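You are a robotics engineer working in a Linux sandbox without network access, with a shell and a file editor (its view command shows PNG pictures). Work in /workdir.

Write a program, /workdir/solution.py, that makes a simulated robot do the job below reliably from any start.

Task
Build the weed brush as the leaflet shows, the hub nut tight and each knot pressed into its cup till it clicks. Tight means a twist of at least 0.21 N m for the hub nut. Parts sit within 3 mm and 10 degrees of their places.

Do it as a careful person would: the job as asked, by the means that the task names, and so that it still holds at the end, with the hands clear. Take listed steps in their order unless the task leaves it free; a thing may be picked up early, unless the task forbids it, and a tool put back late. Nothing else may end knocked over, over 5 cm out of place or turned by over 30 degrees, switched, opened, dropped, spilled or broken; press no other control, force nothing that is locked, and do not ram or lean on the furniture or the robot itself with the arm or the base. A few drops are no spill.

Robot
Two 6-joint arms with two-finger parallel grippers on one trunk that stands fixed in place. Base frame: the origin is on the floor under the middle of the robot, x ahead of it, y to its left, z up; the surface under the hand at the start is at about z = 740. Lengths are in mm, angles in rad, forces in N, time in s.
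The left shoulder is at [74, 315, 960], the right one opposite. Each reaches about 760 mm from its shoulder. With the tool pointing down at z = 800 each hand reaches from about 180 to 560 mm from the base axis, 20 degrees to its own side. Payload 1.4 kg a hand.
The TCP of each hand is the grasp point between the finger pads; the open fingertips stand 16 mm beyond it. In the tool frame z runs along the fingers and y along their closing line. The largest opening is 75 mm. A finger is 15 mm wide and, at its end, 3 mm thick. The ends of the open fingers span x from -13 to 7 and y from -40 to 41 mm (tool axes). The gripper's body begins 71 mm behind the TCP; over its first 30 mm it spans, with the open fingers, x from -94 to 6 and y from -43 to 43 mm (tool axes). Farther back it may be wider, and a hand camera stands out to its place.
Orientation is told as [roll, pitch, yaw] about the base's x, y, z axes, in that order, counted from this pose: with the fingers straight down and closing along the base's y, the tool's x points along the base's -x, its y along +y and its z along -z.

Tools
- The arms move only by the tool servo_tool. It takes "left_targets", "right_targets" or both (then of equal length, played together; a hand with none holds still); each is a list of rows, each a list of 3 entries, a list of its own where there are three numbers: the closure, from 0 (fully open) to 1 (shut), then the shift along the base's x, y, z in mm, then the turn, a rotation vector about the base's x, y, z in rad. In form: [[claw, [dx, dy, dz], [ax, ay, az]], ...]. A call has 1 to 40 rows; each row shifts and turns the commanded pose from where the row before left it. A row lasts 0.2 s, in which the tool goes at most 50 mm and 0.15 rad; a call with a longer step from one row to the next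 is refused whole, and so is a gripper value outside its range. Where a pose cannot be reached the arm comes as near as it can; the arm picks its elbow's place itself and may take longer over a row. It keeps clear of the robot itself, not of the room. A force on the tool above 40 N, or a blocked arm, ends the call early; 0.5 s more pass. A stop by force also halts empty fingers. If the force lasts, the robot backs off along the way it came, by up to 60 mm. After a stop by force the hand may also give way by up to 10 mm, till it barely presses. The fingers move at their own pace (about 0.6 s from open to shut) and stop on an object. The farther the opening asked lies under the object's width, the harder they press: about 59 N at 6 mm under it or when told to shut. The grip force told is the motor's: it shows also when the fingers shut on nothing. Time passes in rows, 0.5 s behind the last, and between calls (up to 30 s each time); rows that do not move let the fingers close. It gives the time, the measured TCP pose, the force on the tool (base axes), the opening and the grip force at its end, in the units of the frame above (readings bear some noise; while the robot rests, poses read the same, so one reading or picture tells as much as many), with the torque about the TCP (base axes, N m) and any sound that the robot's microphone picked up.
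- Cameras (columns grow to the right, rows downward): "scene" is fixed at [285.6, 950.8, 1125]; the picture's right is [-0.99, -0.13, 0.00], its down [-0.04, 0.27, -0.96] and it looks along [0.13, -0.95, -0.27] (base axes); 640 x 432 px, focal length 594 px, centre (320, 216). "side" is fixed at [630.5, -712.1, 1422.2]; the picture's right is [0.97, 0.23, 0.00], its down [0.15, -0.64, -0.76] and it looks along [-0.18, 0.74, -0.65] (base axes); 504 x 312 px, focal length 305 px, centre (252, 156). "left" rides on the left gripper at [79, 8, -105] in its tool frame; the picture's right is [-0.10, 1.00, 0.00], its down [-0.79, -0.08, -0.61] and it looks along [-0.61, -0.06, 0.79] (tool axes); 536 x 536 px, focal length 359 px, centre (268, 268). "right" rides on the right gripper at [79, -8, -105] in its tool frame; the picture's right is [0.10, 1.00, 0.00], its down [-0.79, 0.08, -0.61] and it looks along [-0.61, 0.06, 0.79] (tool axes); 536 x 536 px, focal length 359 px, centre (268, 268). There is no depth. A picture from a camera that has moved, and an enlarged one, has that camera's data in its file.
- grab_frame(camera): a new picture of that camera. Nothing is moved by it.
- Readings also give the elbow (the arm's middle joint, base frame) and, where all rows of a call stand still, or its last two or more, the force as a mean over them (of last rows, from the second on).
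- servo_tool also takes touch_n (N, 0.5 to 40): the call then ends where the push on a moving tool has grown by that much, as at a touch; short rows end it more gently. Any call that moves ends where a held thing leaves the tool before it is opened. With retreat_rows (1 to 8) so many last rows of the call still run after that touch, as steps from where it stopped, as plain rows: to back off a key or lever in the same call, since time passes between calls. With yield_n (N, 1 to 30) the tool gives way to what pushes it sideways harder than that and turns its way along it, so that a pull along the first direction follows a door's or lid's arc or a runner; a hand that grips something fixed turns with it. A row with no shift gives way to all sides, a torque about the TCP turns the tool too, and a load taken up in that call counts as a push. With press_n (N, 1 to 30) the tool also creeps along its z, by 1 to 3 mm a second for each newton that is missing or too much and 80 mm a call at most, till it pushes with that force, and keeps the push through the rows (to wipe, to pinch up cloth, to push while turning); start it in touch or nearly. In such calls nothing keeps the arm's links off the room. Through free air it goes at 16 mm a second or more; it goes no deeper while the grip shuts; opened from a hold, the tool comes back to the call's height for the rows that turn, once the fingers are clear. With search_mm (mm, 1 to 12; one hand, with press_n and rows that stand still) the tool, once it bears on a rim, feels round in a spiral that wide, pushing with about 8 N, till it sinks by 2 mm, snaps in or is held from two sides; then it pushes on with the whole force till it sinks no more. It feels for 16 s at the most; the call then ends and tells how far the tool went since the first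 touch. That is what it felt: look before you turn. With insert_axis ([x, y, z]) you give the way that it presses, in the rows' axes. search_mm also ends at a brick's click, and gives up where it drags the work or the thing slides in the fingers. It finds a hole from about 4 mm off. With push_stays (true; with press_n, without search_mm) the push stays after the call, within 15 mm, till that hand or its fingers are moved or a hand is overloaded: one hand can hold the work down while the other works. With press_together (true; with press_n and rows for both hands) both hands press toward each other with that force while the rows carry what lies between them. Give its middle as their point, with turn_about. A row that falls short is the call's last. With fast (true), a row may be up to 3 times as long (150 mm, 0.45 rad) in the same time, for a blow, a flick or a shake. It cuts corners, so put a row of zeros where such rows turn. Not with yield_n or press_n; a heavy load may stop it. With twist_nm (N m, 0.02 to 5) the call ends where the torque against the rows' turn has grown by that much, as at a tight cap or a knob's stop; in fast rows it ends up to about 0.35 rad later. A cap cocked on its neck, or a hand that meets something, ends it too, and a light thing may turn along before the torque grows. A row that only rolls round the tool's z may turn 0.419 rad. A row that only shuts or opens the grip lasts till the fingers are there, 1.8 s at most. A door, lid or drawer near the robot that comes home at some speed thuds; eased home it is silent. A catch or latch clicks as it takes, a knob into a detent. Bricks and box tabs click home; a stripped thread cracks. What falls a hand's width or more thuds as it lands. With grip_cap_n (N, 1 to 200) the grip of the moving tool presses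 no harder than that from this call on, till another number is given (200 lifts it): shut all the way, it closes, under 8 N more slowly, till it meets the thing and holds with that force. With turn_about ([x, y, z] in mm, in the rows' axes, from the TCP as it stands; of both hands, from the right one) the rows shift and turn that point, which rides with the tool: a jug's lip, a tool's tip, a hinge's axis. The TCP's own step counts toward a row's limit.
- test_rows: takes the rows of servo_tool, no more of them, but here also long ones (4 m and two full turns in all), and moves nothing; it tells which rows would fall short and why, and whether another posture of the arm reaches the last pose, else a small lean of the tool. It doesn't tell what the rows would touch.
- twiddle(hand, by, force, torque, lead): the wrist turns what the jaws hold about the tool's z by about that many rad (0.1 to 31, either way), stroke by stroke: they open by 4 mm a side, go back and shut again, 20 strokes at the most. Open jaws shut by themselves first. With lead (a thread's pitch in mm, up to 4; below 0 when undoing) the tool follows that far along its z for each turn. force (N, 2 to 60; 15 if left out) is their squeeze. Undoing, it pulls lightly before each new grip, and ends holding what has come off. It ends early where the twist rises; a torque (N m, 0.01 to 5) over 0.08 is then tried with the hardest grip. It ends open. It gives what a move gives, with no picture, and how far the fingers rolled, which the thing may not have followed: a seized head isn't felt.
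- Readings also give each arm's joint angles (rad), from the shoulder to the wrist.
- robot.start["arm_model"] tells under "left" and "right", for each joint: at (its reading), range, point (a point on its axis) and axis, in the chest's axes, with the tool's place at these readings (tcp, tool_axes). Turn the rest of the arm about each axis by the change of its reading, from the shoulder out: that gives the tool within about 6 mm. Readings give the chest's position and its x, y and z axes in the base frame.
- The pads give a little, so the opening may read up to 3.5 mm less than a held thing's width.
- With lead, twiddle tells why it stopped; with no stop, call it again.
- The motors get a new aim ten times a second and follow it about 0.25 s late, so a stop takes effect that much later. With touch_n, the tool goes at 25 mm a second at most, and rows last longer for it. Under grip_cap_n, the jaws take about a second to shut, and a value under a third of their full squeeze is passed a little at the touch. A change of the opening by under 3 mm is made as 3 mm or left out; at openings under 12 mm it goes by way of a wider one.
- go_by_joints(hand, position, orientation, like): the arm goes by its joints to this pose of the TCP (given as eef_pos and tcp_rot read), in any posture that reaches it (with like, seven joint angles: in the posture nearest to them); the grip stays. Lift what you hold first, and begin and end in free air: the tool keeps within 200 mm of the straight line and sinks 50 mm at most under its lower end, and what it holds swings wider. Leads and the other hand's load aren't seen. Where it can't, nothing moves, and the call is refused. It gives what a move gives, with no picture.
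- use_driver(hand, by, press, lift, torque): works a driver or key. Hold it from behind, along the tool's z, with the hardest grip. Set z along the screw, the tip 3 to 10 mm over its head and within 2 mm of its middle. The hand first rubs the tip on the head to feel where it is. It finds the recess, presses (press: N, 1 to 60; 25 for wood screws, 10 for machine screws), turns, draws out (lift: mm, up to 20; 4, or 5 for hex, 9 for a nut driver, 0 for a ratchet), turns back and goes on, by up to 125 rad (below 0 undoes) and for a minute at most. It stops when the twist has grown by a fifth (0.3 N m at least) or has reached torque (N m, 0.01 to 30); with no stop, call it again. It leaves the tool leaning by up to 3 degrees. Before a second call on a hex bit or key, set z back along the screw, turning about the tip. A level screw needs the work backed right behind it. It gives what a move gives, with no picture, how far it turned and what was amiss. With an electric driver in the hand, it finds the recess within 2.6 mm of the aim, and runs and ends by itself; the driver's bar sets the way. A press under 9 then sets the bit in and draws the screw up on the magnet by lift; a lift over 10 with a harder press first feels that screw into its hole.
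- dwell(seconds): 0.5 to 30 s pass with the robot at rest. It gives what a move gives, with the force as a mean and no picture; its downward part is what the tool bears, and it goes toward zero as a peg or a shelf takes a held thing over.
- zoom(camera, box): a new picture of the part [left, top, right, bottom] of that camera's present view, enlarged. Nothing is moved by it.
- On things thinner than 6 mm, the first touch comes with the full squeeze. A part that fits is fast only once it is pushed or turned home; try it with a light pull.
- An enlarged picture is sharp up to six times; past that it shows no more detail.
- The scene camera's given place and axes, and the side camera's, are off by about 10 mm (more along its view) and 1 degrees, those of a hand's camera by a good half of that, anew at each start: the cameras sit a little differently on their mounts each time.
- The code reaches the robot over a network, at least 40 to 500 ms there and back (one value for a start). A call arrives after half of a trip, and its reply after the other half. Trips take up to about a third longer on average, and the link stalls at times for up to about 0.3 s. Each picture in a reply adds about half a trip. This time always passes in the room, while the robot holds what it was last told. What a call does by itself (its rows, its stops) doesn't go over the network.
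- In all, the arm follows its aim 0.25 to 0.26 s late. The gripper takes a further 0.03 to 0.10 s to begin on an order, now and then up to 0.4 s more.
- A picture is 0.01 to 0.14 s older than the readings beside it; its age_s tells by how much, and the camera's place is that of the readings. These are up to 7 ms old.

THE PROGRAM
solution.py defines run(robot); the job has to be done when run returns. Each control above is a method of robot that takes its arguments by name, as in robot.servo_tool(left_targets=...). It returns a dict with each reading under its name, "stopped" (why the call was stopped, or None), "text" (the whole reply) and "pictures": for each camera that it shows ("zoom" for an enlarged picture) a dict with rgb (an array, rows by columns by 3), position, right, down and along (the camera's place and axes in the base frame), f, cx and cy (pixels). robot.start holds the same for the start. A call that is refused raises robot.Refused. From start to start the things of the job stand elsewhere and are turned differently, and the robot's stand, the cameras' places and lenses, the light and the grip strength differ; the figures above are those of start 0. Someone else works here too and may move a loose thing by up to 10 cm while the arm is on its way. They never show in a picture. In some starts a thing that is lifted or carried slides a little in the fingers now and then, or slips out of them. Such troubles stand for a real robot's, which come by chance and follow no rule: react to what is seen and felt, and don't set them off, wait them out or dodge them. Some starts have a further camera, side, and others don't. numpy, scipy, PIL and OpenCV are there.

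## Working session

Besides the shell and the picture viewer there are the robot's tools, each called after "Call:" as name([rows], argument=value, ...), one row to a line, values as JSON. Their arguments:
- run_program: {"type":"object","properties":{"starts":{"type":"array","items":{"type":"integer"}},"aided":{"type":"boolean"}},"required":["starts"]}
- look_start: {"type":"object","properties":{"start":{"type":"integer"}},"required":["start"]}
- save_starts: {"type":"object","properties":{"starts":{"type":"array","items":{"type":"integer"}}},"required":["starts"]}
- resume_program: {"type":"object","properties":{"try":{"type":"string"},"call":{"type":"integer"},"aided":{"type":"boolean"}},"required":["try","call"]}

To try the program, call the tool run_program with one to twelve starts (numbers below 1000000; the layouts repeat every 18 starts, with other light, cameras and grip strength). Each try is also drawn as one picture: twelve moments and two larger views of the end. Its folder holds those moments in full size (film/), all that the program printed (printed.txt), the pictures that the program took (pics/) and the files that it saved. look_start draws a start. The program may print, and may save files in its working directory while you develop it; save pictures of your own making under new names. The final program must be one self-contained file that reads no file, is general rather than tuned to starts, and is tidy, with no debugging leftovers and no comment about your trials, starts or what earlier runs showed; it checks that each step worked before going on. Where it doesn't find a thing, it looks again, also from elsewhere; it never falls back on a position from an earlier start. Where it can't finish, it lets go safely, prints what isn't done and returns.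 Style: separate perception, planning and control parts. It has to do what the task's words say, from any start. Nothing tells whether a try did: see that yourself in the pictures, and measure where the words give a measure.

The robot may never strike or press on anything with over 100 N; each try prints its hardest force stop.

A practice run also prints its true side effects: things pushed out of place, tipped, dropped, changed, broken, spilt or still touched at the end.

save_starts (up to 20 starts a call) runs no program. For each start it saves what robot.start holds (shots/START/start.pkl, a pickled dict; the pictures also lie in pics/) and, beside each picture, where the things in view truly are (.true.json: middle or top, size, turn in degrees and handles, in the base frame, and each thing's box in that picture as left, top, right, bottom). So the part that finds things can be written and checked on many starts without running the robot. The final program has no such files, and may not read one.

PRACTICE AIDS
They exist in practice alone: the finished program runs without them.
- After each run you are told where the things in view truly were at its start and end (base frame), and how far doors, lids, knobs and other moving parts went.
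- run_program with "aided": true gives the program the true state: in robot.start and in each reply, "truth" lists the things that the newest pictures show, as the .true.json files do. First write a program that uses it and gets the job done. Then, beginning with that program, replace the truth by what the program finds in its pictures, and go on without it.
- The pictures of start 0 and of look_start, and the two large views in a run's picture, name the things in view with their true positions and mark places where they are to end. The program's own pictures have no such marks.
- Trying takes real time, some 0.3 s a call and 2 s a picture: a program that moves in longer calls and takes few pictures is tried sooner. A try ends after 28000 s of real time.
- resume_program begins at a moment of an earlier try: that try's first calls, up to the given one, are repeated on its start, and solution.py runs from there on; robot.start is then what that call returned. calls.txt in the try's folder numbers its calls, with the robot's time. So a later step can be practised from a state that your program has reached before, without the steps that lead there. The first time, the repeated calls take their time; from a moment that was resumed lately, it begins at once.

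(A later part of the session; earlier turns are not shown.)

```bash
cd /workdir && cat src/10_base.py src/60_control.py
```

```text
"""Builds the weed brush: drive hub, hub nut, then six white, six brown and six black knots.

The file has five parts: geometry, perception, planning, control and the job itself.
Lengths are in mm and angles in rad. Poses are 4 x 4 matrices in the base frame.
"""
import copy
import functools
import itertools
from dataclasses import dataclass, replace

import cv2
import numpy as np
from scipy import ndimage
from scipy.optimize import least_squares, minimize
from scipy.spatial.distance import cdist
from scipy.spatial.transform import Rotation

# ======================================================================================
# Geometry: the parts' dimensions, poses and the arms' kinematics
# ======================================================================================

DEG = np.pi / 180
UP = np.array([0.0, 0.0, 1.0])
HANDS = ("left", "right")
SIDE = {"left": 1.0, "right": -1.0}

BOARD_Z = 749.0
BOARD_THICKNESS = 9.0
CUP_TOP = 22.0           # over the board
CUP_HEIGHT = 13.0
CUP_DEPTH = 11.5
HUB_DEPTH = 12.5         # of the seated hub's foot under the cups' rims
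HEXAGON_HEIGHT = 10.0    # over the seated hub's foot
THREAD_LENGTH = 8.0      # that the nut travels
THREAD_PITCH = 1.25
NUT_DEPTH = 7.5          # that the nut slides down the spindle before it meets the thread
CUP_RADIUS = 12.6
DISC_RADIUS = 118.0
SPINDLE_TOP = 40.0       # over the board
_angles = np.r_[np.arange(6) * 60 + 30, np.arange(12) * 30] * DEG
_radii = np.r_[[56.0] * 6, [101.0] * 12]
CUPS = np.c_[_radii * np.cos(_angles), _radii * np.sin(_angles), np.zeros(18)]
CUP_COLOURS = ["white"] * 6 + ["brown", "black"] * 6

# The board's frame has its origin over the spindle, level with the cups' rims; x points to the leaflet.
RACK_THICKNESS = 12.0
RACKS = np.array([[-35.4, side * 251.0, RACK_THICKNESS - CUP_TOP] for side in (1, -1)])
RACK_HALF = np.array([78.0, 74.0])
HOLES = np.array([rack + [x, y, 0] for rack in RACKS for x in (-60, 0, 60) for y in (-56, 0, 56)])
MARKS = np.r_[CUPS, HOLES]
BOARD_LOW, BOARD_HIGH = np.array([-180.0, -425.0]), np.array([128.0, 425.0])

PEG = np.array([88.0, 88.0])

# Outlines of the parts, which are all round: (height over the foot, radius).
OUTLINES = {"knot": np.array([[0, 7], [24, 7], [61, 12.5]]),
            "hub": np.array([[0, 22], [15, 22.0]]),
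            "nut": np.array([[0, 15], [21, 15.0]])}
COLOURS = ("white", "brown", "black")
COUNTS = {"hub": 1, "nut": 1, "knot": len(CUPS)}

FULL_OPENING = 75.0
FINGER_TIP = 16.0        # beyond the TCP
BACKLASH = 0.1 * DEG


def unit(v):
    v = np.asarray(v, float)
    return v / np.maximum(np.linalg.norm(v, axis=-1, keepdims=True), 1e-9)


def turn(vector):
    """Rotation matrix of a rotation vector."""
    return Rotation.from_rotvec(vector).as_matrix()


def turn_vector(matrix):
    return Rotation.from_matrix(matrix).as_rotvec()


def turn_between(first, second):
    """The angles between poses' orientations."""
    return np.arccos(np.clip(((first[..., :3, :3] * second[..., :3, :3]).sum((-1, -2)) - 1) / 2, -1, 1))


def about(axis, angle):
    """Rotation matrices about the x, y or z axis (0, 1, 2) for an array of angles."""
    angle = np.asarray(angle, float)
    i, j = (axis + 1) % 3, (axis + 2) % 3
    matrix = np.zeros(angle.shape + (3, 3))
    matrix[..., axis, axis] = 1
    matrix[..., i, i] = matrix[..., j, j] = np.cos(angle)
    matrix[..., j, i] = np.sin(angle)
    matrix[..., i, j] = -np.sin(angle)
    return matrix


def pose(rotation, position):
    rotation, position = np.asarray(rotation, float), np.asarray(position, float)
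    shape = np.broadcast_shapes(rotation.shape[:-2], position.shape[:-1])
    matrix = np.zeros(shape + (4, 4))
    matrix[..., :3, :3], matrix[..., :3, 3], matrix[..., 3, 3] = rotation, position, 1
    return matrix


def inverse(matrix):
    return np.linalg.inv(matrix)


def carry(matrix, points):
    """Points given in a frame, expressed in that frame's parent."""
    return np.asarray(points, float) @ matrix[:3, :3].T + matrix[:3, 3]


def shifted(matrix, shift):
    matrix = matrix.copy()
    matrix[..., :3, 3] += shift
    return matrix


def nudged(matrix, step, pivot):
    """A pose turned by step[:3] about a pivot and shifted by step[3:]."""
    rotation = turn(step[:3])
    return pose(rotation, pivot - rotation @ pivot + step[3:]) @ matrix


def across(axis):
    """Two unit vectors square to an axis and to each other."""
    first = unit(np.cross(axis, UP if abs(axis[2]) < 0.9 else [1.0, 0.0, 0.0]))
    return first, np.cross(axis, first)


def wrap(angle, period=2 * np.pi):
    return (angle + period / 2) % period - period / 2


def leaning(heading, lean=0.0, roll=0.0, tip=0.0):
    """Tool orientation: fingers down, leant toward a heading, tipped sideways and rolled."""
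    return about(2, heading) @ about(1, np.pi - np.asarray(lean)) @ about(0, tip) @ about(2, roll)


def corner_distance(*gaps):
    """Signed distance to a solid, from the signed gaps to its faces along square directions."""
    return np.sqrt(sum(np.maximum(gap, 0) ** 2 for gap in gaps)) + np.minimum(functools.reduce(np.maximum, gaps), 0)


def trunk_distance(points):
    """Signed distance from the robot's cross bar and from the arms' stands on it."""
    x, y, z = np.moveaxis(points, -1, 0)
    return np.minimum(corner_distance(x - 165, abs(y) - 430, abs(z - 831) - 35),
                      corner_distance(np.hypot(x - 60, abs(y) - 300) - 64, z - 1011))


def placed(tools, balls):
    """Balls (x, y, z, radius) given in the tool frame, at tool poses."""
    centres = balls[:, :3] @ np.swapaxes(tools[..., :3, :3], -1, -2) + tools[..., None, :3, 3]
    return np.concatenate([centres, np.broadcast_to(balls[:, 3:], centres.shape[:-1] + (1,))], -1)


# The corners of a hand, with the margin by which the robot keeps them off its trunk.
GUARD_BALLS = np.array([[x, side * y, z, radius] for side in (1, -1) for x, y, z, radius in (
    (-3, 37, 0, 14), (-8, 47, -55, 21), (-79, 46, -62, 21), (-74, 7, -131, 16), (85, 8, -125, 15), (-44, 0, -166, 38))])


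class Linkage:
    """Closed-form kinematics of an arm.

    The angles are: heading, shoulder, elbow, wrist pitch, wrist tip and roll.
    """

    def __init__(self, model, chest):
        point = np.array(model["point"]) + chest
        axis, at = np.array(model["axis"]), model["at"]
        self.base = np.array([point[0, 0], point[0, 1], point[1, 2]])
        self.shoulder = np.linalg.norm((point[1] - point[0])[:2])
        self.upper = np.linalg.norm(point[3] - point[1])
        forearm = point[4] - point[3]
        self.fore = np.linalg.norm(forearm)
        self.bend = at[1] + at[3] - np.arccos(forearm[2] / self.fore)
        to_axis = point[5] - point[4]
        link = to_axis - unit(axis[5]) * (to_axis @ unit(axis[5]))
        self.wrist = np.linalg.norm(link)
        self.hand = np.array(model["tool_axes"]) @ (model["tcp"] + chest - point[4] - link)
        ranges = np.array(model["range"])[[0, 1, 3, 4, 5, 6]]
        ranges[0] = np.sort(ranges[0] * axis[0, 2])
        ranges[2, 0] = self.bend
        ranges[4] -= ranges[4].mean()
        self.low, self.high = ranges.T

    def _plane(self, q):
        """Elbow, wrist and flange as (out, up) in the arm's plane."""
        slopes = [q[..., 1], q[..., 1] + q[..., 2] - self.bend, q[..., 1:4].sum(-1)]
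        steps = [length * np.stack([np.sin(slope), np.cos(slope)], -1)
                 for length, slope in zip((self.upper, self.fore, self.wrist), slopes)]
        return np.cumsum(steps, axis=0) + [self.shoulder, 0]

    def joints_at(self, q):
        """Places of the elbow, the wrist and the flange."""
        plane = self._plane(q)
        out = plane[..., 0]
        return self.base + np.stack([out * np.cos(q[..., 0]), out * np.sin(q[..., 0]), plane[..., 1]], -1)

    def forward(self, q):
        rotation = about(2, q[..., 0]) @ about(1, q[..., 1:4].sum(-1)) @ about(0, q[..., 4]) @ about(2, q[..., 5])
        return pose(rotation, self.joints_at(q)[2] + rotation @ self.hand)

    def solve(self, tool):
        """Angles for tool poses; a pose out of reach gets an elbow angle under its range."""
        rotation = tool[..., :3, :3]
        flange = tool[..., :3, 3] - rotation @ self.hand - self.base
        heading = np.arctan2(flange[..., 1], flange[..., 0])
        local = about(2, -heading) @ rotation
        slope = np.arctan2(local[..., 0, 2], local[..., 2, 2]) % (2 * np.pi)
        out = np.hypot(flange[..., 0], flange[..., 1]) - self.shoulder - self.wrist * np.sin(slope)
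        up = flange[..., 2] - self.wrist * np.cos(slope)
        cosine = (out ** 2 + up ** 2 - self.upper ** 2 - self.fore ** 2) / (2 * self.upper * self.fore)
        knee = np.arccos(np.clip(cosine, -1, 1))
        shoulder = np.arctan2(out, up) - np.arctan2(self.fore * np.sin(knee), self.upper + self.fore * np.cos(knee))
        elbow = knee + self.bend
        return np.stack([heading, shoulder, elbow - np.maximum(cosine - 1, 0), slope - shoulder - elbow,
                         -np.arcsin(np.clip(local[..., 1, 2], -1, 1)),
                         np.arctan2(local[..., 1, 0], local[..., 1, 1])], -1)

    def slack(self, q):
        """Distance of the tightest joint from its end; a nearly straight elbow and the trunk count as ends."""
        spare = np.array([0, 0, 0.3, 0, 0.3, 0])
        guard = placed(self.forward(q), GUARD_BALLS)
        return np.minimum(np.minimum(q - self.low - spare, self.high - q - spare).min(-1),
                          (trunk_distance(guard[..., :3]) - guard[..., 3]).min(-1) / 150)

    def loads(self, q):
        """Gravity's lever on each joint, in arm lengths, about its usual value."""
        elbow, wrist, flange = self._plane(q)[..., 0]
        slope = q[..., 1:4].sum(-1)
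        mass = about(1, slope) @ about(0, q[..., 4]) @ about(2, q[..., 5]) @ (self.hand * [1, 1, 0.5])
        hand = flange + mass[..., 0]
        zero = np.zeros_like(hand)
        return np.stack([zero, (elbow + wrist + hand) / 1000 - 1, (wrist + hand - 2 * elbow) / 500 - 1,
                         (hand - wrist) / 150, -np.cos(slope) * mass[..., 1] / 80, zero], -1)


class ArmModel:
    """An arm's true pose from its readings: the trunk's tilt, joint offsets, sag and the camera's mount."""

    def __init__(self, hand, start):
        self.hand = hand
        self.linkage = Linkage(start["arm_model"][hand], np.array(start["chest position"]))
        self.told_mount = inverse(told_tool(start, hand)) @ told_camera(start["pictures"][hand])
        self.mount = self.told_mount.copy()
        self.stand = np.eye(4)
        self.offset, self.sag, self.shift = np.zeros(6), np.zeros(6), np.zeros(3)
        self.heading, self.backlash = self.linkage.solve(told_tool(start, hand))[0], 0.0

    def note(self, told):
        """Keeps track of the backlash of the upright joint, which gravity does not take up."""
        heading = self.linkage.solve(told)[0]
        self.heading, self.backlash = heading, np.clip(self.backlash + heading - self.heading, -BACKLASH, BACKLASH)

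    def angles_at(self, told):
        """The joints' readings at a told tool pose, less the backlash."""
        return self.linkage.solve(told) - self.backlash * np.eye(6)[0]

    def true_tool(self, told):
        linkage = self.linkage
        drift = 100 * (linkage.solve(shifted(linkage.forward(told), self.shift / 100)) - told)
        return self.stand @ linkage.forward(told + drift + self.offset + self.sag * linkage.loads(told))

    def rough_angles(self, tool):
        true = self.linkage.solve(shifted(inverse(self.stand) @ tool, -self.shift)) - self.offset
        return true - self.sag * self.linkage.loads(true)

    def angles_for(self, tool):
        """The readings at which the tool truly has this pose."""
        aim = tool
        for _ in range(3):
            miss = (tool - self.true_tool(self.rough_angles(aim)))[..., :3, 3]
            aim = shifted(aim, np.clip(miss, -3, 3))
        return self.rough_angles(aim)

    def slack(self, tool):
        return self.linkage.slack(self.rough_angles(tool))

    def heading_to(self, point):
        return np.arctan2(point[1] - self.linkage.base[1], point[0] - self.linkage.base[0])


def told_tool(reply, hand):
    rotation = Rotation.from_euler("xyz", reply[hand + "_tcp_rot"]).as_matrix()
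    return pose(rotation @ np.diag([-1.0, 1.0, -1.0]), reply[hand + "_eef_pos"])


def told_camera(picture):
    u, _, v = np.linalg.svd(np.array([picture["right"], picture["down"], picture["along"]]).T)
    return pose(u @ v, picture["position"])


def poses_between(first, second, count):
    """Poses along the straight line and the shortest turn from one pose to another."""
    share = np.linspace(0, 1, count)[:, None]
    rotation = turn(share * turn_vector(second[:3, :3] @ first[:3, :3].T)) @ first[:3, :3]
    return pose(rotation, first[:3, 3] + share * (second[:3, 3] - first[:3, 3]))


# ======================================================================================
# Control: moving the hands and taking pictures
# ======================================================================================

STILL = [0.0, 0.0, 0.0]
TIP_PUSH = 2.5
SQUEEZES = (5, 15)
FRICTION_LAG = np.array([0.17, 0.33, 0.21, 0.15, 0.03, 0.18]) * DEG
STIFFNESS = np.array([80.0, 80.0, 80.0, 14.0, 10.0, 10.0])     # of the joints, in N m a rad


class Trouble(Exception):
    """A step that did not work out."""


class Rig:
    """The robot, its latest readings and its two hands."""

    def __init__(self, robot):
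        self.robot, self.reply = robot, robot.start
        self.hands = {name: Hand(self, name) for name in HANDS}

    def servo(self, rows, **options):
        """Plays rows, given by hand name, in as many calls as they need; tells why they were stopped, if they were."""
        length = max(len(part) for part in rows.values())
        for first in range(0, length, 40):
            targets = {name + "_targets": (part + [[part[-1][0], STILL, STILL]] * (length - len(part)))[first:first + 40]
                       for name, part in rows.items()}
            try:
                self.reply = self.robot.servo_tool(**targets, **options)
            except self.robot.Refused as refusal:
                raise Trouble(f"a move was refused: {refusal}") from refusal
            for name, hand in self.hands.items():
                hand.model.note(told_tool(self.reply, name))
            if "out of reach" in self.reply["text"]:
                return "it cannot go as far"
            if self.reply["stopped"]:
                return self.reply["stopped"]
        return None


class Hand:
    """One arm, commanded in true poses, and what it holds."""

    def __init__(self, rig, name):
        self.rig, self.name = rig, name
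        self.model = ArmModel(name, rig.reply)
        self.finder = View(rig.reply["pictures"][name], self.model, FULL_OPENING)
        self.closure, self.squeeze = 0.0, None
        self.lag = np.zeros(6)
        self.strain = np.zeros(6)    # by which the joints' aims lie beyond what the hand bears on
        self.held = None     # a part, in the tool frame
        self.seat = None
        self.setbacks = 0    # since the part was taken
        self.lost = None     # the part that last left the fingers, where it did so

    def reading(self, key):
        return self.rig.reply[f"{self.name}_{key}"]

    @property
    def angles(self):
        return self.model.angles_at(told_tool(self.rig.reply, self.name))

    @property
    def tool(self):
        return self.model.true_tool(self.angles)

    @property
    def opening(self):
        return self.reading("grip_width")

    @property
    def part(self):
        """The held part in the base frame."""
        return self.held.moved(self.tool)

    @property
    def balls(self):
        own = hand_balls(self.model, max(self.opening, FULL_OPENING * (1 - self.closure)))
        return np.r_[part_balls(self.held), own] if self.held else own

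    @property
    def limb(self):
        return limb_balls(self.model, self.tool, self.balls)

    def off(self, goal):
        """How far the TCP is from a pose."""
        return np.linalg.norm(goal[:3, 3] - self.tool[:3, 3])

    # ---- moves

    def play(self, rows, may_stop=None, **options):
        """Plays rows and checks that nothing went amiss; tells whether they were stopped for a reason that may be."""
        stopped = self.rig.servo({self.name: rows}, **options)
        if self.held and self.held.shape == "knot" and "snap" in self.rig.reply["text"]:
            self.held.fitted = True
        if self.held and not self.held.fitted and self.opening < self.seat.width - 10:
            self.lost, self.held = self.part, None
            raise Trouble(f"the {self.lost.name} slipped out of the {self.name} hand")
        if stopped and not (may_stop and may_stop in stopped):
            raise Trouble(f"the {self.name} hand was stopped: {stopped}")
        return bool(stopped)

    def still(self, count):
        return [[self.closure, STILL, STILL]] * count

    def led(self, path):
        """A path with each joint aimed ahead by as much as friction makes it trail."""
        lags = [self.lag]
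        for step in np.diff(path, axis=0):
            lags.append(np.clip(lags[-1] + step, -FRICTION_LAG, FRICTION_LAG))
        self.lag = lags[-1]
        return path + lags

    def rows(self, path, speed=1.0):
        """Eased rows along a fine path of joint readings that begins where the arm is."""
        linkage = self.model.linkage
        poses = linkage.forward(path)
        shifts = np.linalg.norm(np.diff(poses[:, :3, 3], axis=0), axis=1)
        effort = np.max([shifts / 42, turn_between(poses[1:], poses[:-1]) / 0.135,
                         np.abs(np.diff(path, axis=0)).max(1) / (9 * DEG)], axis=0)
        effort = np.r_[0, np.cumsum(effort / speed + 1e-6)]
        for count in itertools.count(int(np.ceil(effort[-1]))):
            pace = np.minimum(np.minimum(0.5 * (1 + np.arange(count)), 0.3 * (count - np.arange(count))), 1)
            if pace.sum() >= effort[-1]:
                break
        stops = np.r_[0, np.cumsum(pace)] * effort[-1] / pace.sum()
        poses = linkage.forward(self.led(np.stack([np.interp(stops, effort, joint) for joint in path.T], 1)))
        return self.rows_through(poses)

    def rows_through(self, poses):
        return [[self.closure, (b[:3, 3] - a[:3, 3]).tolist(), turn_vector(b[:3, :3] @ a[:3, :3].T).tolist()]
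                for a, b in zip(poses, poses[1:])]

    def may_pass(self, *goals):
        """Whether the robot would let the hand go through true poses."""
        path = [self.angles, *(self.model.angles_for(goal) for goal in goals)]
        rows = self.rows_through(self.model.linkage.forward(np.array(path)))
        return "short" not in self.rig.robot.test_rows(**{self.name + "_targets": rows})["text"]

    def strain_for(self, path, push):
        """By how much the joints' aims must lie beyond readings for the held part or the fingertips to push down."""
        step = 1e-3
        tools = self.model.linkage.forward(path[:, None] + self.model.offset + step * np.eye(7, 6))
        heights = tools[..., 2, :] @ np.r_[self.held.foot if self.held else FINGER_TIP * UP, 1]
        return push * (heights[:, 6:] - heights[:, :6]) / step / 1000 / STIFFNESS

    def follow(self, path, speed=1.0, rest=0, push=None, **options):
        """Moves along a path of joint readings: through the air, or with a push on what the held part meets."""
        aims = path + self.strain_for(path, push) if push else path
        aims = np.r_[np.linspace(self.angles + self.strain, aims[0], 12), aims]
        self.strain = np.zeros(6)
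        stopped = self.play(self.rows(aims, speed) + self.still(rest), **options)
        if push is not None and not stopped:
            self.strain = aims[-1] - self.angles
        return stopped

    def bear(self, tool, push, speed=0.3):
        """Aims at a pose, and beyond it by as much as makes the held part push down with a force."""
        self.follow(self.model.angles_for(tool[None]), speed, rest=2, push=push, may_stop="blocked")

    def swing_path(self, *goals):
        """Joint readings along straight runs in joint space through true poses."""
        corners = [self.angles] + [self.model.angles_for(goal) for goal in goals]
        return np.concatenate([np.linspace(a, b, 25) for a, b in zip(corners, corners[1:])])

    def swing(self, *goals, **options):
        return self.follow(self.swing_path(*goals), **options)

    def trace(self, tools, **options):
        """Moves along closely spaced true poses that begin about where the tool is."""
        path = self.model.angles_for(tools)
        return self.follow(path + (self.angles - path[0]) * np.linspace(1, 0, len(path))[:, None], **options)

    def line(self, *goals, **options):
        """Moves the TCP along straight lines through true poses."""
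        corners = [self.tool, *goals]
        return self.trace(np.concatenate([poses_between(a, b, 25) for a, b in zip(corners, corners[1:])]), **options)

    # ---- the fingers

    def set_opening(self, width):
        """The opening that the next rows ask for."""
        self.closure = float(np.clip(1 - width / FULL_OPENING, 0, 1))

    def grip(self, width, squeeze=None):
        """Moves the fingers, with their full force or with a squeeze in N."""
        options = {"grip_cap_n": squeeze or 200} if squeeze or self.squeeze else {}
        self.squeeze = squeeze
        self.set_opening(width)
        self.play(self.still(8 if squeeze else 2), **options)

    def take(self, part, seat, gently=False):
        """Shuts the fingers on a part, gently with their tips on the ground; tells whether they hold it by that seat."""
        if gently:
            self.bear(self.tool, TIP_PUSH)
            self.grip(0, SQUEEZES[0])
        self.grip(0, SQUEEZES[1] if gently else None)
        if not -4 < self.opening - seat.width < 1.5:
            return False
        self.held, self.seat, self.setbacks = between_pads(part.moved(inverse(self.tool)), seat), seat, 0
        return True

    def release(self, spare=10):
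        """Takes any push off and opens the fingers; gives the part where they leave it."""
        if self.strain.any():
            self.follow(self.angles[None], speed=0.4, rest=1)
        part, self.held = self.part, None
        self.grip(self.seat.width + spare)
        return part

    # ---- the camera

    def look(self):
        picture = self.rig.robot.grab_frame(camera=self.name)["pictures"][self.name]
        return View(picture, self.model, self.opening)

    def look_closely(self, points, margin):
        """An enlarged picture that holds points, with a margin in mm round them."""
        view = self.finder
        view.place(self.tool @ self.model.mount)
        points = np.reshape(points, (-1, 3))
        pixels = view.project(points)
        spare = margin * max(view.scale_at(point) for point in points)
        half = np.clip(np.ptp(pixels, axis=0).max() / 2 + spare, view.size[0] / 12, view.size[0] / 2)
        middle = np.clip((pixels.min(0) + pixels.max(0)) / 2, half, view.size - half)
        box = [int(round(edge)) for edge in np.r_[middle - half, middle + half]]
        return View(self.rig.robot.zoom(camera=self.name, box=box)["pictures"]["zoom"], self.model, self.opening)
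```

```bash
cd /workdir && cat src/80_job.py
```

```text
# ======================================================================================
# The job: picking up, handing over and setting down
# ======================================================================================

class Handler(Scout):
    """Moves parts from the bench to their places, and tidies up after a mishap."""

    def __init__(self, robot):
        super().__init__(robot)
        self.missed = []         # where parts went missing

    def inspect(self, hand, part, grip):
        """Goes before a grip and looks at the part from close by; gives the grip as it must now be."""
        start = backed(grip.tool, APPROACH)
        hand.set_opening(grip.seat.width + 22)
        stands = [start]
        if unit(carry(start, hand.model.mount[:3, 3]) - part.middle)[2] < 0.5:
            stands.insert(0, viewing_pose(hand.model, part.middle, 280))
        elif part.shape != "knot" or part.failures:
            stands.insert(0, side_glance(self.bench, hand.model, start, part.middle, hand.balls))
        views, listed = [], replace(part)
        for stand in (stand for stand in stands if stand is not None):
            self.reach(hand, stand, rest=4)
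            views.append(hand.look_closely(part.middle, 70))
        review(self.bench, views, spots_near(self.bench, listed.middle, 45))
        if part not in self.bench.parts:
            self.missed.append(listed.middle)
            raise Trouble(f"the {listed.name} is no longer where it was")
        if part.colour != listed.colour:
            raise Trouble(f"a closer look shows a {part.name}")
        grip = renewed_grip(self.bench, hand.model, part, grip)
        if grip is None:
            raise Trouble(f"the {part.name} cannot be taken as planned")
        return grip

    def slide_round(self, hand, tool):
        """Slides the open fingers to a grip; the last steps are short, so that they end well."""
        hand.line(backed(tool, 45), backed(tool, 28), speed=0.5)
        hand.line(backed(tool, 18), speed=0.25)
        hand.line(tool, speed=0.25)
        if hand.off(tool) > 2:
            hand.line(tool)

    def close_in(self, hand, part, grip):
        """Shuts the fingers round a part; backs away if they do not get it."""
        hand.set_opening(grip.opening)
        self.slide_round(hand, grip.tool)
        short = (grip.tool - hand.tool)[:3, 3] @ grip.tool[:3, 2]
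        if short > 4 or hand.off(grip.tool) > 7 or not hand.take(part, grip.seat, grip.scant):
            hand.grip(grip.opening)
            hand.line(backed(grip.tool, APPROACH), speed=0.6)
            return False
        return True

    def pick(self, part, grip):
        """Takes a part from the bench; gives the hand that holds it."""
        hand = self.hands[grip.hand]
        try:
            if not self.close_in(hand, part, self.inspect(hand, part, grip)):
                raise Trouble(f"the {hand.name} hand did not get hold of the {part.name}")
        except Trouble:
            part.failures, part.tried = part.failures + 1, (*part.tried, grip.tool)
            raise
        self.bench.parts.remove(part)
        hand.line(shifted(hand.tool, 17 * UP), speed=0.4)
        return hand

    def sight_held(self, holder, views):
        """Corrects a held part's pose by pictures from both hands; tells whether it shows clearly."""
        guess = holder.part
        cues = [Cues(view, guess.middle).of(guess, self.bench) for view in views]
        cues = [cue.behind([body for hand in self.hands.values() if hand.model is not cue.view.model
                            for body in gripper_bodies(hand.tool, hand.opening, 2)]) for cue in cues]
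        fit, clearness = seen_in_hand(guess, holder.seat.height, holder.tool[:3, 1], cues)
        if clearness > 0.35:
            holder.held = fit.moved(inverse(holder.tool))
        return clearness > 0.35

    def hand_over(self, giver, seat, leans):
        """The other hand takes a held knot by a seat; leans are the costs of its leans for a grip by the head."""
        taker = self.partner(giver)
        angles = LEANS if seat is HEAD else SIDE_ON[seat][::4]
        costs = leans if seat is HEAD else abs(np.cos(angles))
        plans = handovers(self.bench, giver.model, taker.model, giver.held, giver.opening, seat, angles, costs)
        plans = list(itertools.islice(plans, 7))
        for plan in plans[giver.setbacks:] + plans[:giver.setbacks]:
            self.reach(giver, plan.giver)
            if taker.may_pass(*(backed(plan.grip.tool, distance) for distance in (APPROACH, 30, 0, -5))):
                break
        else:
            raise Trouble("the hands find no way to meet")
        taker.set_opening(plan.grip.opening)
        self.move(taker, backed(plan.grip.tool, APPROACH), rest=4)
        self.sight_held(giver, [hand.look_closely(giver.part.surface(61), 15) for hand in (giver, taker)])
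        tools = grip_poses(giver.part, seat, np.arange(360) * DEG, plan.grip.angle)
        tool = tools[turn_between(tools, plan.grip.tool).argmin()]
        if turn_between(tool, plan.grip.tool) > 12 * DEG or not taker.may_pass(backed(tool, 30), tool):
            raise Trouble(f"the {giver.held.name} has moved in the {giver.name} hand")
        if not self.close_in(taker, giver.part, replace(plan.grip, tool=tool)):
            raise Trouble(f"the {taker.name} hand did not get hold of the {giver.held.name}")
        giver.release(12)
        giver.line(backed(giver.tool, APPROACH))

    def placing(self, hand, goal, hover, near=None):
        tool = best_placing(self.bench, hand.model, hand.held, goal, hand.opening, hover, near)
        if tool is None:
            raise Trouble(f"the {hand.name} hand cannot bring the {hand.held.name} to its place")
        return tool

    def post_watcher(self, hand, point, tried):
        """Sets the other hand where its camera sees a point from another side; tried lists where it has been."""
        watcher = self.partner(hand)
        eye = carry(hand.tool, hand.model.mount[:3, 3])
        tool = watching_pose(self.bench, watcher.model, point, hand.limb, eye, tried)
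        if tool is not None:
            watcher.set_opening(FULL_OPENING)
            self.move(watcher, tool, rest=4)
            tried.append(tool)
        if not tried:
            raise Trouble(f"the {watcher.name} hand finds no place to watch from")

    def aim(self, hand, goal):
        """Looks at the held part and the cups from two sides; gives the goal as the pictures show it, or None."""
        points = [hand.part.foot, hand.part.at(goal.length), goal.at(CUP_DEPTH)]
        own, other = (viewer.look_closely(points, 42 if goal.shape == "knot" else 65) for viewer in (hand, self.partner(hand)))
        hiding = [hand.part.surface(61), *gripper_bodies(hand.tool, hand.opening, 2)]
        rims = np.r_[goal.foot[:2], self.bench.disc[2, 3]]
        sightings = [cups_shift(view, self.bench, rims, hiding, reach) for view, reach in ((own, 12), (other, 22))]
        shifts = [shift for shift, clearness in sightings if clearness > 0.33]
        if not shifts:
            raise Trouble("the cups do not show where they were")
        other.place(shifted(other.camera, shifts[0] - shifts[-1]))
        return replace(goal, foot=goal.foot + shifts[0]) if self.sight_held(hand, [own, other]) else None

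    def height_over(self, hand, goal):
        """The height of the held part's foot over its goal; infinite where it is beside the goal."""
        offset = hand.part.foot - goal.foot
        return offset[2] if np.linalg.norm(offset[:2]) < 7 else np.inf

    def lower(self, hand, goal, tool, depth):
        """Lowers the held part gently, and more firmly once it is past the rim; tells whether it went into its place."""
        hand.bear(shifted(tool, (depth - 6) * UP), 0, speed=0.15)
        if depth - 3 < self.height_over(hand, goal) < depth + 5:
            hand.bear(shifted(tool, (depth - 3) * UP), 3, speed=0.15)
        if self.height_over(hand, goal) < depth - 3:
            hand.bear(shifted(tool, UP), 5, speed=0.5)
        return hand.held.fitted or -4 < self.height_over(hand, goal) < depth / 2

    def enter(self, hand, place, depth, hover):
        """Brings the held part into a place, which it enters at a depth; gives the place as it shows and the tool's pose."""
        self.reach(hand, shifted(self.placing(hand, place, hover), hover * UP))
        stands = []
        for count, twist in enumerate((0, 0, 0, 4, -4, 8, -8, 0, 0)):
            if count % 3 == 0:
                self.post_watcher(hand, place.at(depth + 8), stands)
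            goal = self.aim(hand, place)
            if goal is None:
                continue
            twisted = goal.moved(nudged(np.eye(4), np.r_[twist * DEG * UP, 0, 0, 0], goal.foot))
            tool = self.placing(hand, twisted, hover, hand.tool)
            if turn_between(tool, hand.tool) > 9 * DEG or hand.off(shifted(tool, hover * UP)) > 10:
                self.move(hand, shifted(tool, hover * UP), rest=4)
                continue
            hand.line(shifted(tool, (hover - 9) * UP), speed=0.25, rest=1)
            if self.lower(hand, goal, tool, depth):
                return goal, tool
            hand.line(shifted(hand.tool, 4 * UP), shifted(tool, hover * UP), speed=0.3, rest=3)
        raise Trouble(f"the {hand.held.name} does not go into its place")

    def let_go(self, hand, place=None):
        """Opens the fingers and backs away; a place is where the part is known to be."""
        part = hand.release()
        self.bench.parts.append(replace(part, foot=place.foot, axis=place.axis) if place else part)
        hand.line(backed(hand.tool, 45), speed=0.6, may_stop="as far")

    # ---- after a mishap

    def lay_down(self, hand):
        """Puts a held part on a free spot of the board."""
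        tool = plan_laying(self.bench, hand.model, hand.held, hand.opening)
        if tool is None:
            raise Trouble(f"there is no free spot for the {hand.held.name}")
        hand.held = replace(hand.held, failures=hand.held.failures + 1, tried=())
        self.reach(hand, shifted(tool, 35 * UP))
        hand.line(shifted(tool, 14 * UP), speed=0.4)
        hand.bear(shifted(tool, -5 * UP), 0, speed=0.2)
        self.let_go(hand)

    def tidy_up(self, patience=3):
        """Gets the hands clear and looks for missing parts. A part stays in its hand for so many setbacks."""
        hands = sorted(self.hands.values(), key=lambda hand: hand.held is not None)
        if hands[0].held:
            hands[0].release()
        for hand in hands:
            if hand.held and hand.held.fitted:
                self.let_go(hand)
            if hand.lost:
                self.missed.append(hand.lost.middle)
                hand.lost = None
                hand.grip(hand.seat.width + 10)
            self.draw_back(hand)
        if self.holder and (self.holder.setbacks >= patience or self.missed):
            self.lay_down(self.holder)
        while self.missed:
            self.look_about(self.missed.pop())


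# ======================================================================================
# The job: the steps of the leaflet
# ======================================================================================

FULL_THREAD = 2 * np.pi * THREAD_LENGTH / THREAD_PITCH
TIGHT = 0.21             # N m
AWKWARD = 14.0           # the cost of a grip from which on a part is rather moved to a better spot first


class Job(Handler):
    def __init__(self, robot):
        super().__init__(robot)
        self.nut_turn = 0.0
        self.attempt = 0         # at the present step

    def fetch(self, goal, seat):
        """Picks up the hub or the nut so that it can be set down at its goal; gives the hand that holds it."""
        part = self.find(goal.shape)[0]
        grip = plan_carry(self.bench, self.models, part, goal, seat)
        if grip is None or grip.cost > AWKWARD:
            shift = plan_shift(self.bench, self.models, part, seat)
            if shift and (grip is None or shift.cost < grip.cost - AWKWARD / 2):
                self.lay_down(self.pick(part, shift))
                part = self.find(goal.shape)[0]
                grip = plan_carry(self.bench, self.models, part, goal, seat)
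        if grip is None:
            raise Trouble(f"no hand can bring the {part.name} to its place")
        return self.pick(part, grip)

    def carry_to(self, place, seat, depth, hover):
        """Takes the hub or the nut to the spindle."""
        if any(part.fitted for part in self.bench.listed(place.shape)):
            return
        if self.holder and self.holder.setbacks > 1:
            self.lay_down(self.holder)
        hand = self.holder or self.fetch(place, seat)
        goal, _ = self.enter(hand, place, depth, hover)
        goal = self.aim(hand, place) or goal
        if self.height_over(hand, goal) > 5:
            raise Trouble(f"the {hand.held.name} is not down in its place")
        hand.held.fitted = True
        self.let_go(hand, place)

    def fit_hub(self):
        self.carry_to(seated_hub(self.bench), HUB_RIM, HEXAGON_HEIGHT, 47)

    def set_nut(self):
        self.carry_to(nut_at(self.bench, THREAD_LENGTH), NUT_HEAD, NUT_DEPTH, 27)

    def regrip_nut(self, hand, stroke):
        """Takes the nut anew at the beginning of a stroke; gives the stroke at the nut's present height."""
        height = np.clip(THREAD_LENGTH * (1 - self.nut_turn / FULL_THREAD), 0, THREAD_LENGTH)
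        stroke = shifted(stroke, height * UP)
        if hand.held:
            self.bench.parts.append(hand.release(16))
        else:
            entry = stroke[posture_cost(hand.model, backed(stroke, APPROACH)).argmin()]
            hand.set_opening(NUT_HEAD.width + 16)
            self.reach(hand, backed(entry, APPROACH))
            self.slide_round(hand, entry)
        hand.trace(stroke[max(turn_between(stroke, hand.tool).argmin(), 1)::-1])
        nut, = self.bench.listed("nut")
        nut.foot, nut.axis = nut_at(self.bench, height).foot, UP
        taken = hand.take(nut, NUT_HEAD)
        if taken or hand.opening < NUT_HEAD.width - 8:
            self.bench.parts.remove(nut)
        if not taken:
            hand.grip(NUT_HEAD.width + 16)
            raise Trouble("the fingers miss the nut")
        return stroke

    def turn_nut(self, hand, stroke, sense):
        """One stroke, clockwise for a sense of 1; tells whether the twist cut it short.

        A light push lets the thread take; a firmer one near the seat keeps the disc from turning along.
        """
        stroke = self.regrip_nut(hand, stroke[::sense])
        share = self.nut_turn / FULL_THREAD
        push = None if sense < 0 or 0.15 < share < 0.85 else 2 if share < 0.5 else 6
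        if push:
            hand.bear(hand.tool, push, speed=0.6)
        stopped = hand.trace(stroke, push=push, twist_nm=0.15 if sense > 0 else 0.6, may_stop="torque")
        self.nut_turn += sense * STROKE_STEP * turn_between(stroke, hand.tool).argmin()
        return stopped

    def pull_tight(self, hand, stroke):
        """Aims the seated nut ever again a little beyond where it stands; gives the twist that it has borne twice."""
        self.regrip_nut(hand, stroke)
        start, foot = hand.tool, hand.part.foot
        hand.bear(start, 8, speed=0.6)
        twists = [0.0, 0.0]
        while len(twists) < 12 and sorted(twists)[-2] < TIGHT + 0.14:
            angle = turn_vector(hand.tool[:3, :3] @ start[:3, :3].T)[2] - 5 * DEG
            hand.follow(hand.model.angles_for(nudged(start, np.r_[angle * UP, 0, 0, 0], foot)[None]), rest=3, push=8)
            twists.append(hand.reading("moment")[2])
        return sorted(twists)[-2]

    def tighten_nut(self):
        self.set_nut()
        strokes = plan_strokes(self.bench, self.models)
        if not strokes:
            raise Trouble("no hand can turn the nut")
        name, stroke = strokes[self.attempt % len(strokes)]
        hand, stops = self.hands[name], 0
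        while self.nut_turn < 1.6 * FULL_THREAD and stops < 3:
            stops = stops + 1 if self.turn_nut(hand, stroke, 1) else 0
            if stops and self.nut_turn > 0.7 * FULL_THREAD and self.pull_tight(hand, stroke) > TIGHT + 0.07:
                self.let_go(hand, nut_at(self.bench, 0))
                return
        if stops and self.nut_turn > 0.7 * FULL_THREAD:
            raise Trouble("the nut does not get tight")
        for _ in range(int(self.nut_turn / (STROKE_STEP * len(stroke))) + 2 if stops else 0):
            self.turn_nut(hand, stroke, -1)
        self.nut_turn = 0.0
        raise Trouble("the nut runs askew" if stops else "the nut does not take the thread")

    def press_home(self, hand, goal, tool):
        """Pushes a knot that stands in its cup ever harder till it clicks; a light pull tells if a click went unheard."""
        for push in (17, 21, 25):
            if hand.held.fitted or not -10 < self.height_over(hand, goal) < 6:
                break
            hand.bear(shifted(tool, UP), push, speed=0.5)
        if not hand.held.fitted:
            hand.bear(shifted(tool, 3 * UP), -4)
            if abs(self.height_over(hand, goal)) > 4:
                raise Trouble(f"the {hand.held.name} does not click")
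            hand.held.fitted = True

    def take_knot(self, colour, cups):
        """Gets a knot into a hand, unless one is there; gives its errand."""
        hand = self.holder
        if hand:
            errand = onward_errand(self.bench, self.models, hand.name, hand.held, hand.seat, cups, hand.setbacks > 1)
            if errand:
                return errand
            self.lay_down(hand)
        errand = next_errand(self.bench, self.models, self.find("knot", colour), cups)
        if errand is None:
            raise Trouble(f"no hand can bring a {colour} knot to a cup")
        self.pick(errand.knot, errand.grip)
        return errand

    def fit_knot(self, colour, number):
        """Brings the count of pressed-in knots of a colour up to a number."""
        cups = self.bench.free_cups(colour)
        if CUP_COLOURS.count(colour) - len(cups) >= number:
            return
        errand = self.take_knot(colour, cups)
        for seat in errand.passes:
            self.hand_over(self.holder, seat, errand.leans)
        hand, place = self.holder, seated_knot(self.bench, errand.cup)
        goal, tool = self.enter(hand, place, CUP_DEPTH, 29)
        self.press_home(hand, goal, tool)
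        self.let_go(hand, place)
        if np.linalg.norm(goal.foot - place.foot) > 3:
            self.check_disc()

    def steps(self):
        """What is to be done, in the leaflet's order."""
        return [("put the drive hub on", self.fit_hub), ("put the hub nut on", self.set_nut),
                ("tighten the hub nut", self.tighten_nut),
                ("look at the disc", self.check_disc)] + [
            (f"press in {colour} knot {number}", functools.partial(self.fit_knot, colour, number))
            for colour in COLOURS for number in range(1, 7)]

    def persist(self, step):
        """Tries a step till it works, tidying up and looking anew in between; tells whether it did."""
        for attempt in range(12):
            self.attempt = attempt
            try:
                self.tidy_up()
                if attempt:
                    self.check_disc()
                if attempt % 3 == 2 and not self.holder:
                    self.survey()
                step()
                return True
            except Trouble as trouble:
                print(f"Trouble: {trouble}.")
                for hand in self.hands.values():
                    hand.setbacks += 1
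        return False

    def leave(self):
        """Puts down what is held and takes the hands away."""
        self.missed.clear()
        for action in (functools.partial(self.tidy_up, patience=0),
                       *(functools.partial(self.send_home, hand) for hand in self.hands.values())):
            try:
                action()
            except Trouble as trouble:
                print(f"Trouble: {trouble}.")


def run(robot):
    job = Job(robot)
    try:
        job.prepare()
    except Trouble as trouble:
        print(f"Nothing is done: {trouble}.")
        return
    steps = job.steps()
    while steps and job.persist(steps[0][1]):
        del steps[0]
    job.leave()
    print("Not done: " + ", ".join(name for name, _ in steps) + "." if steps else "The weed brush is built.")
```

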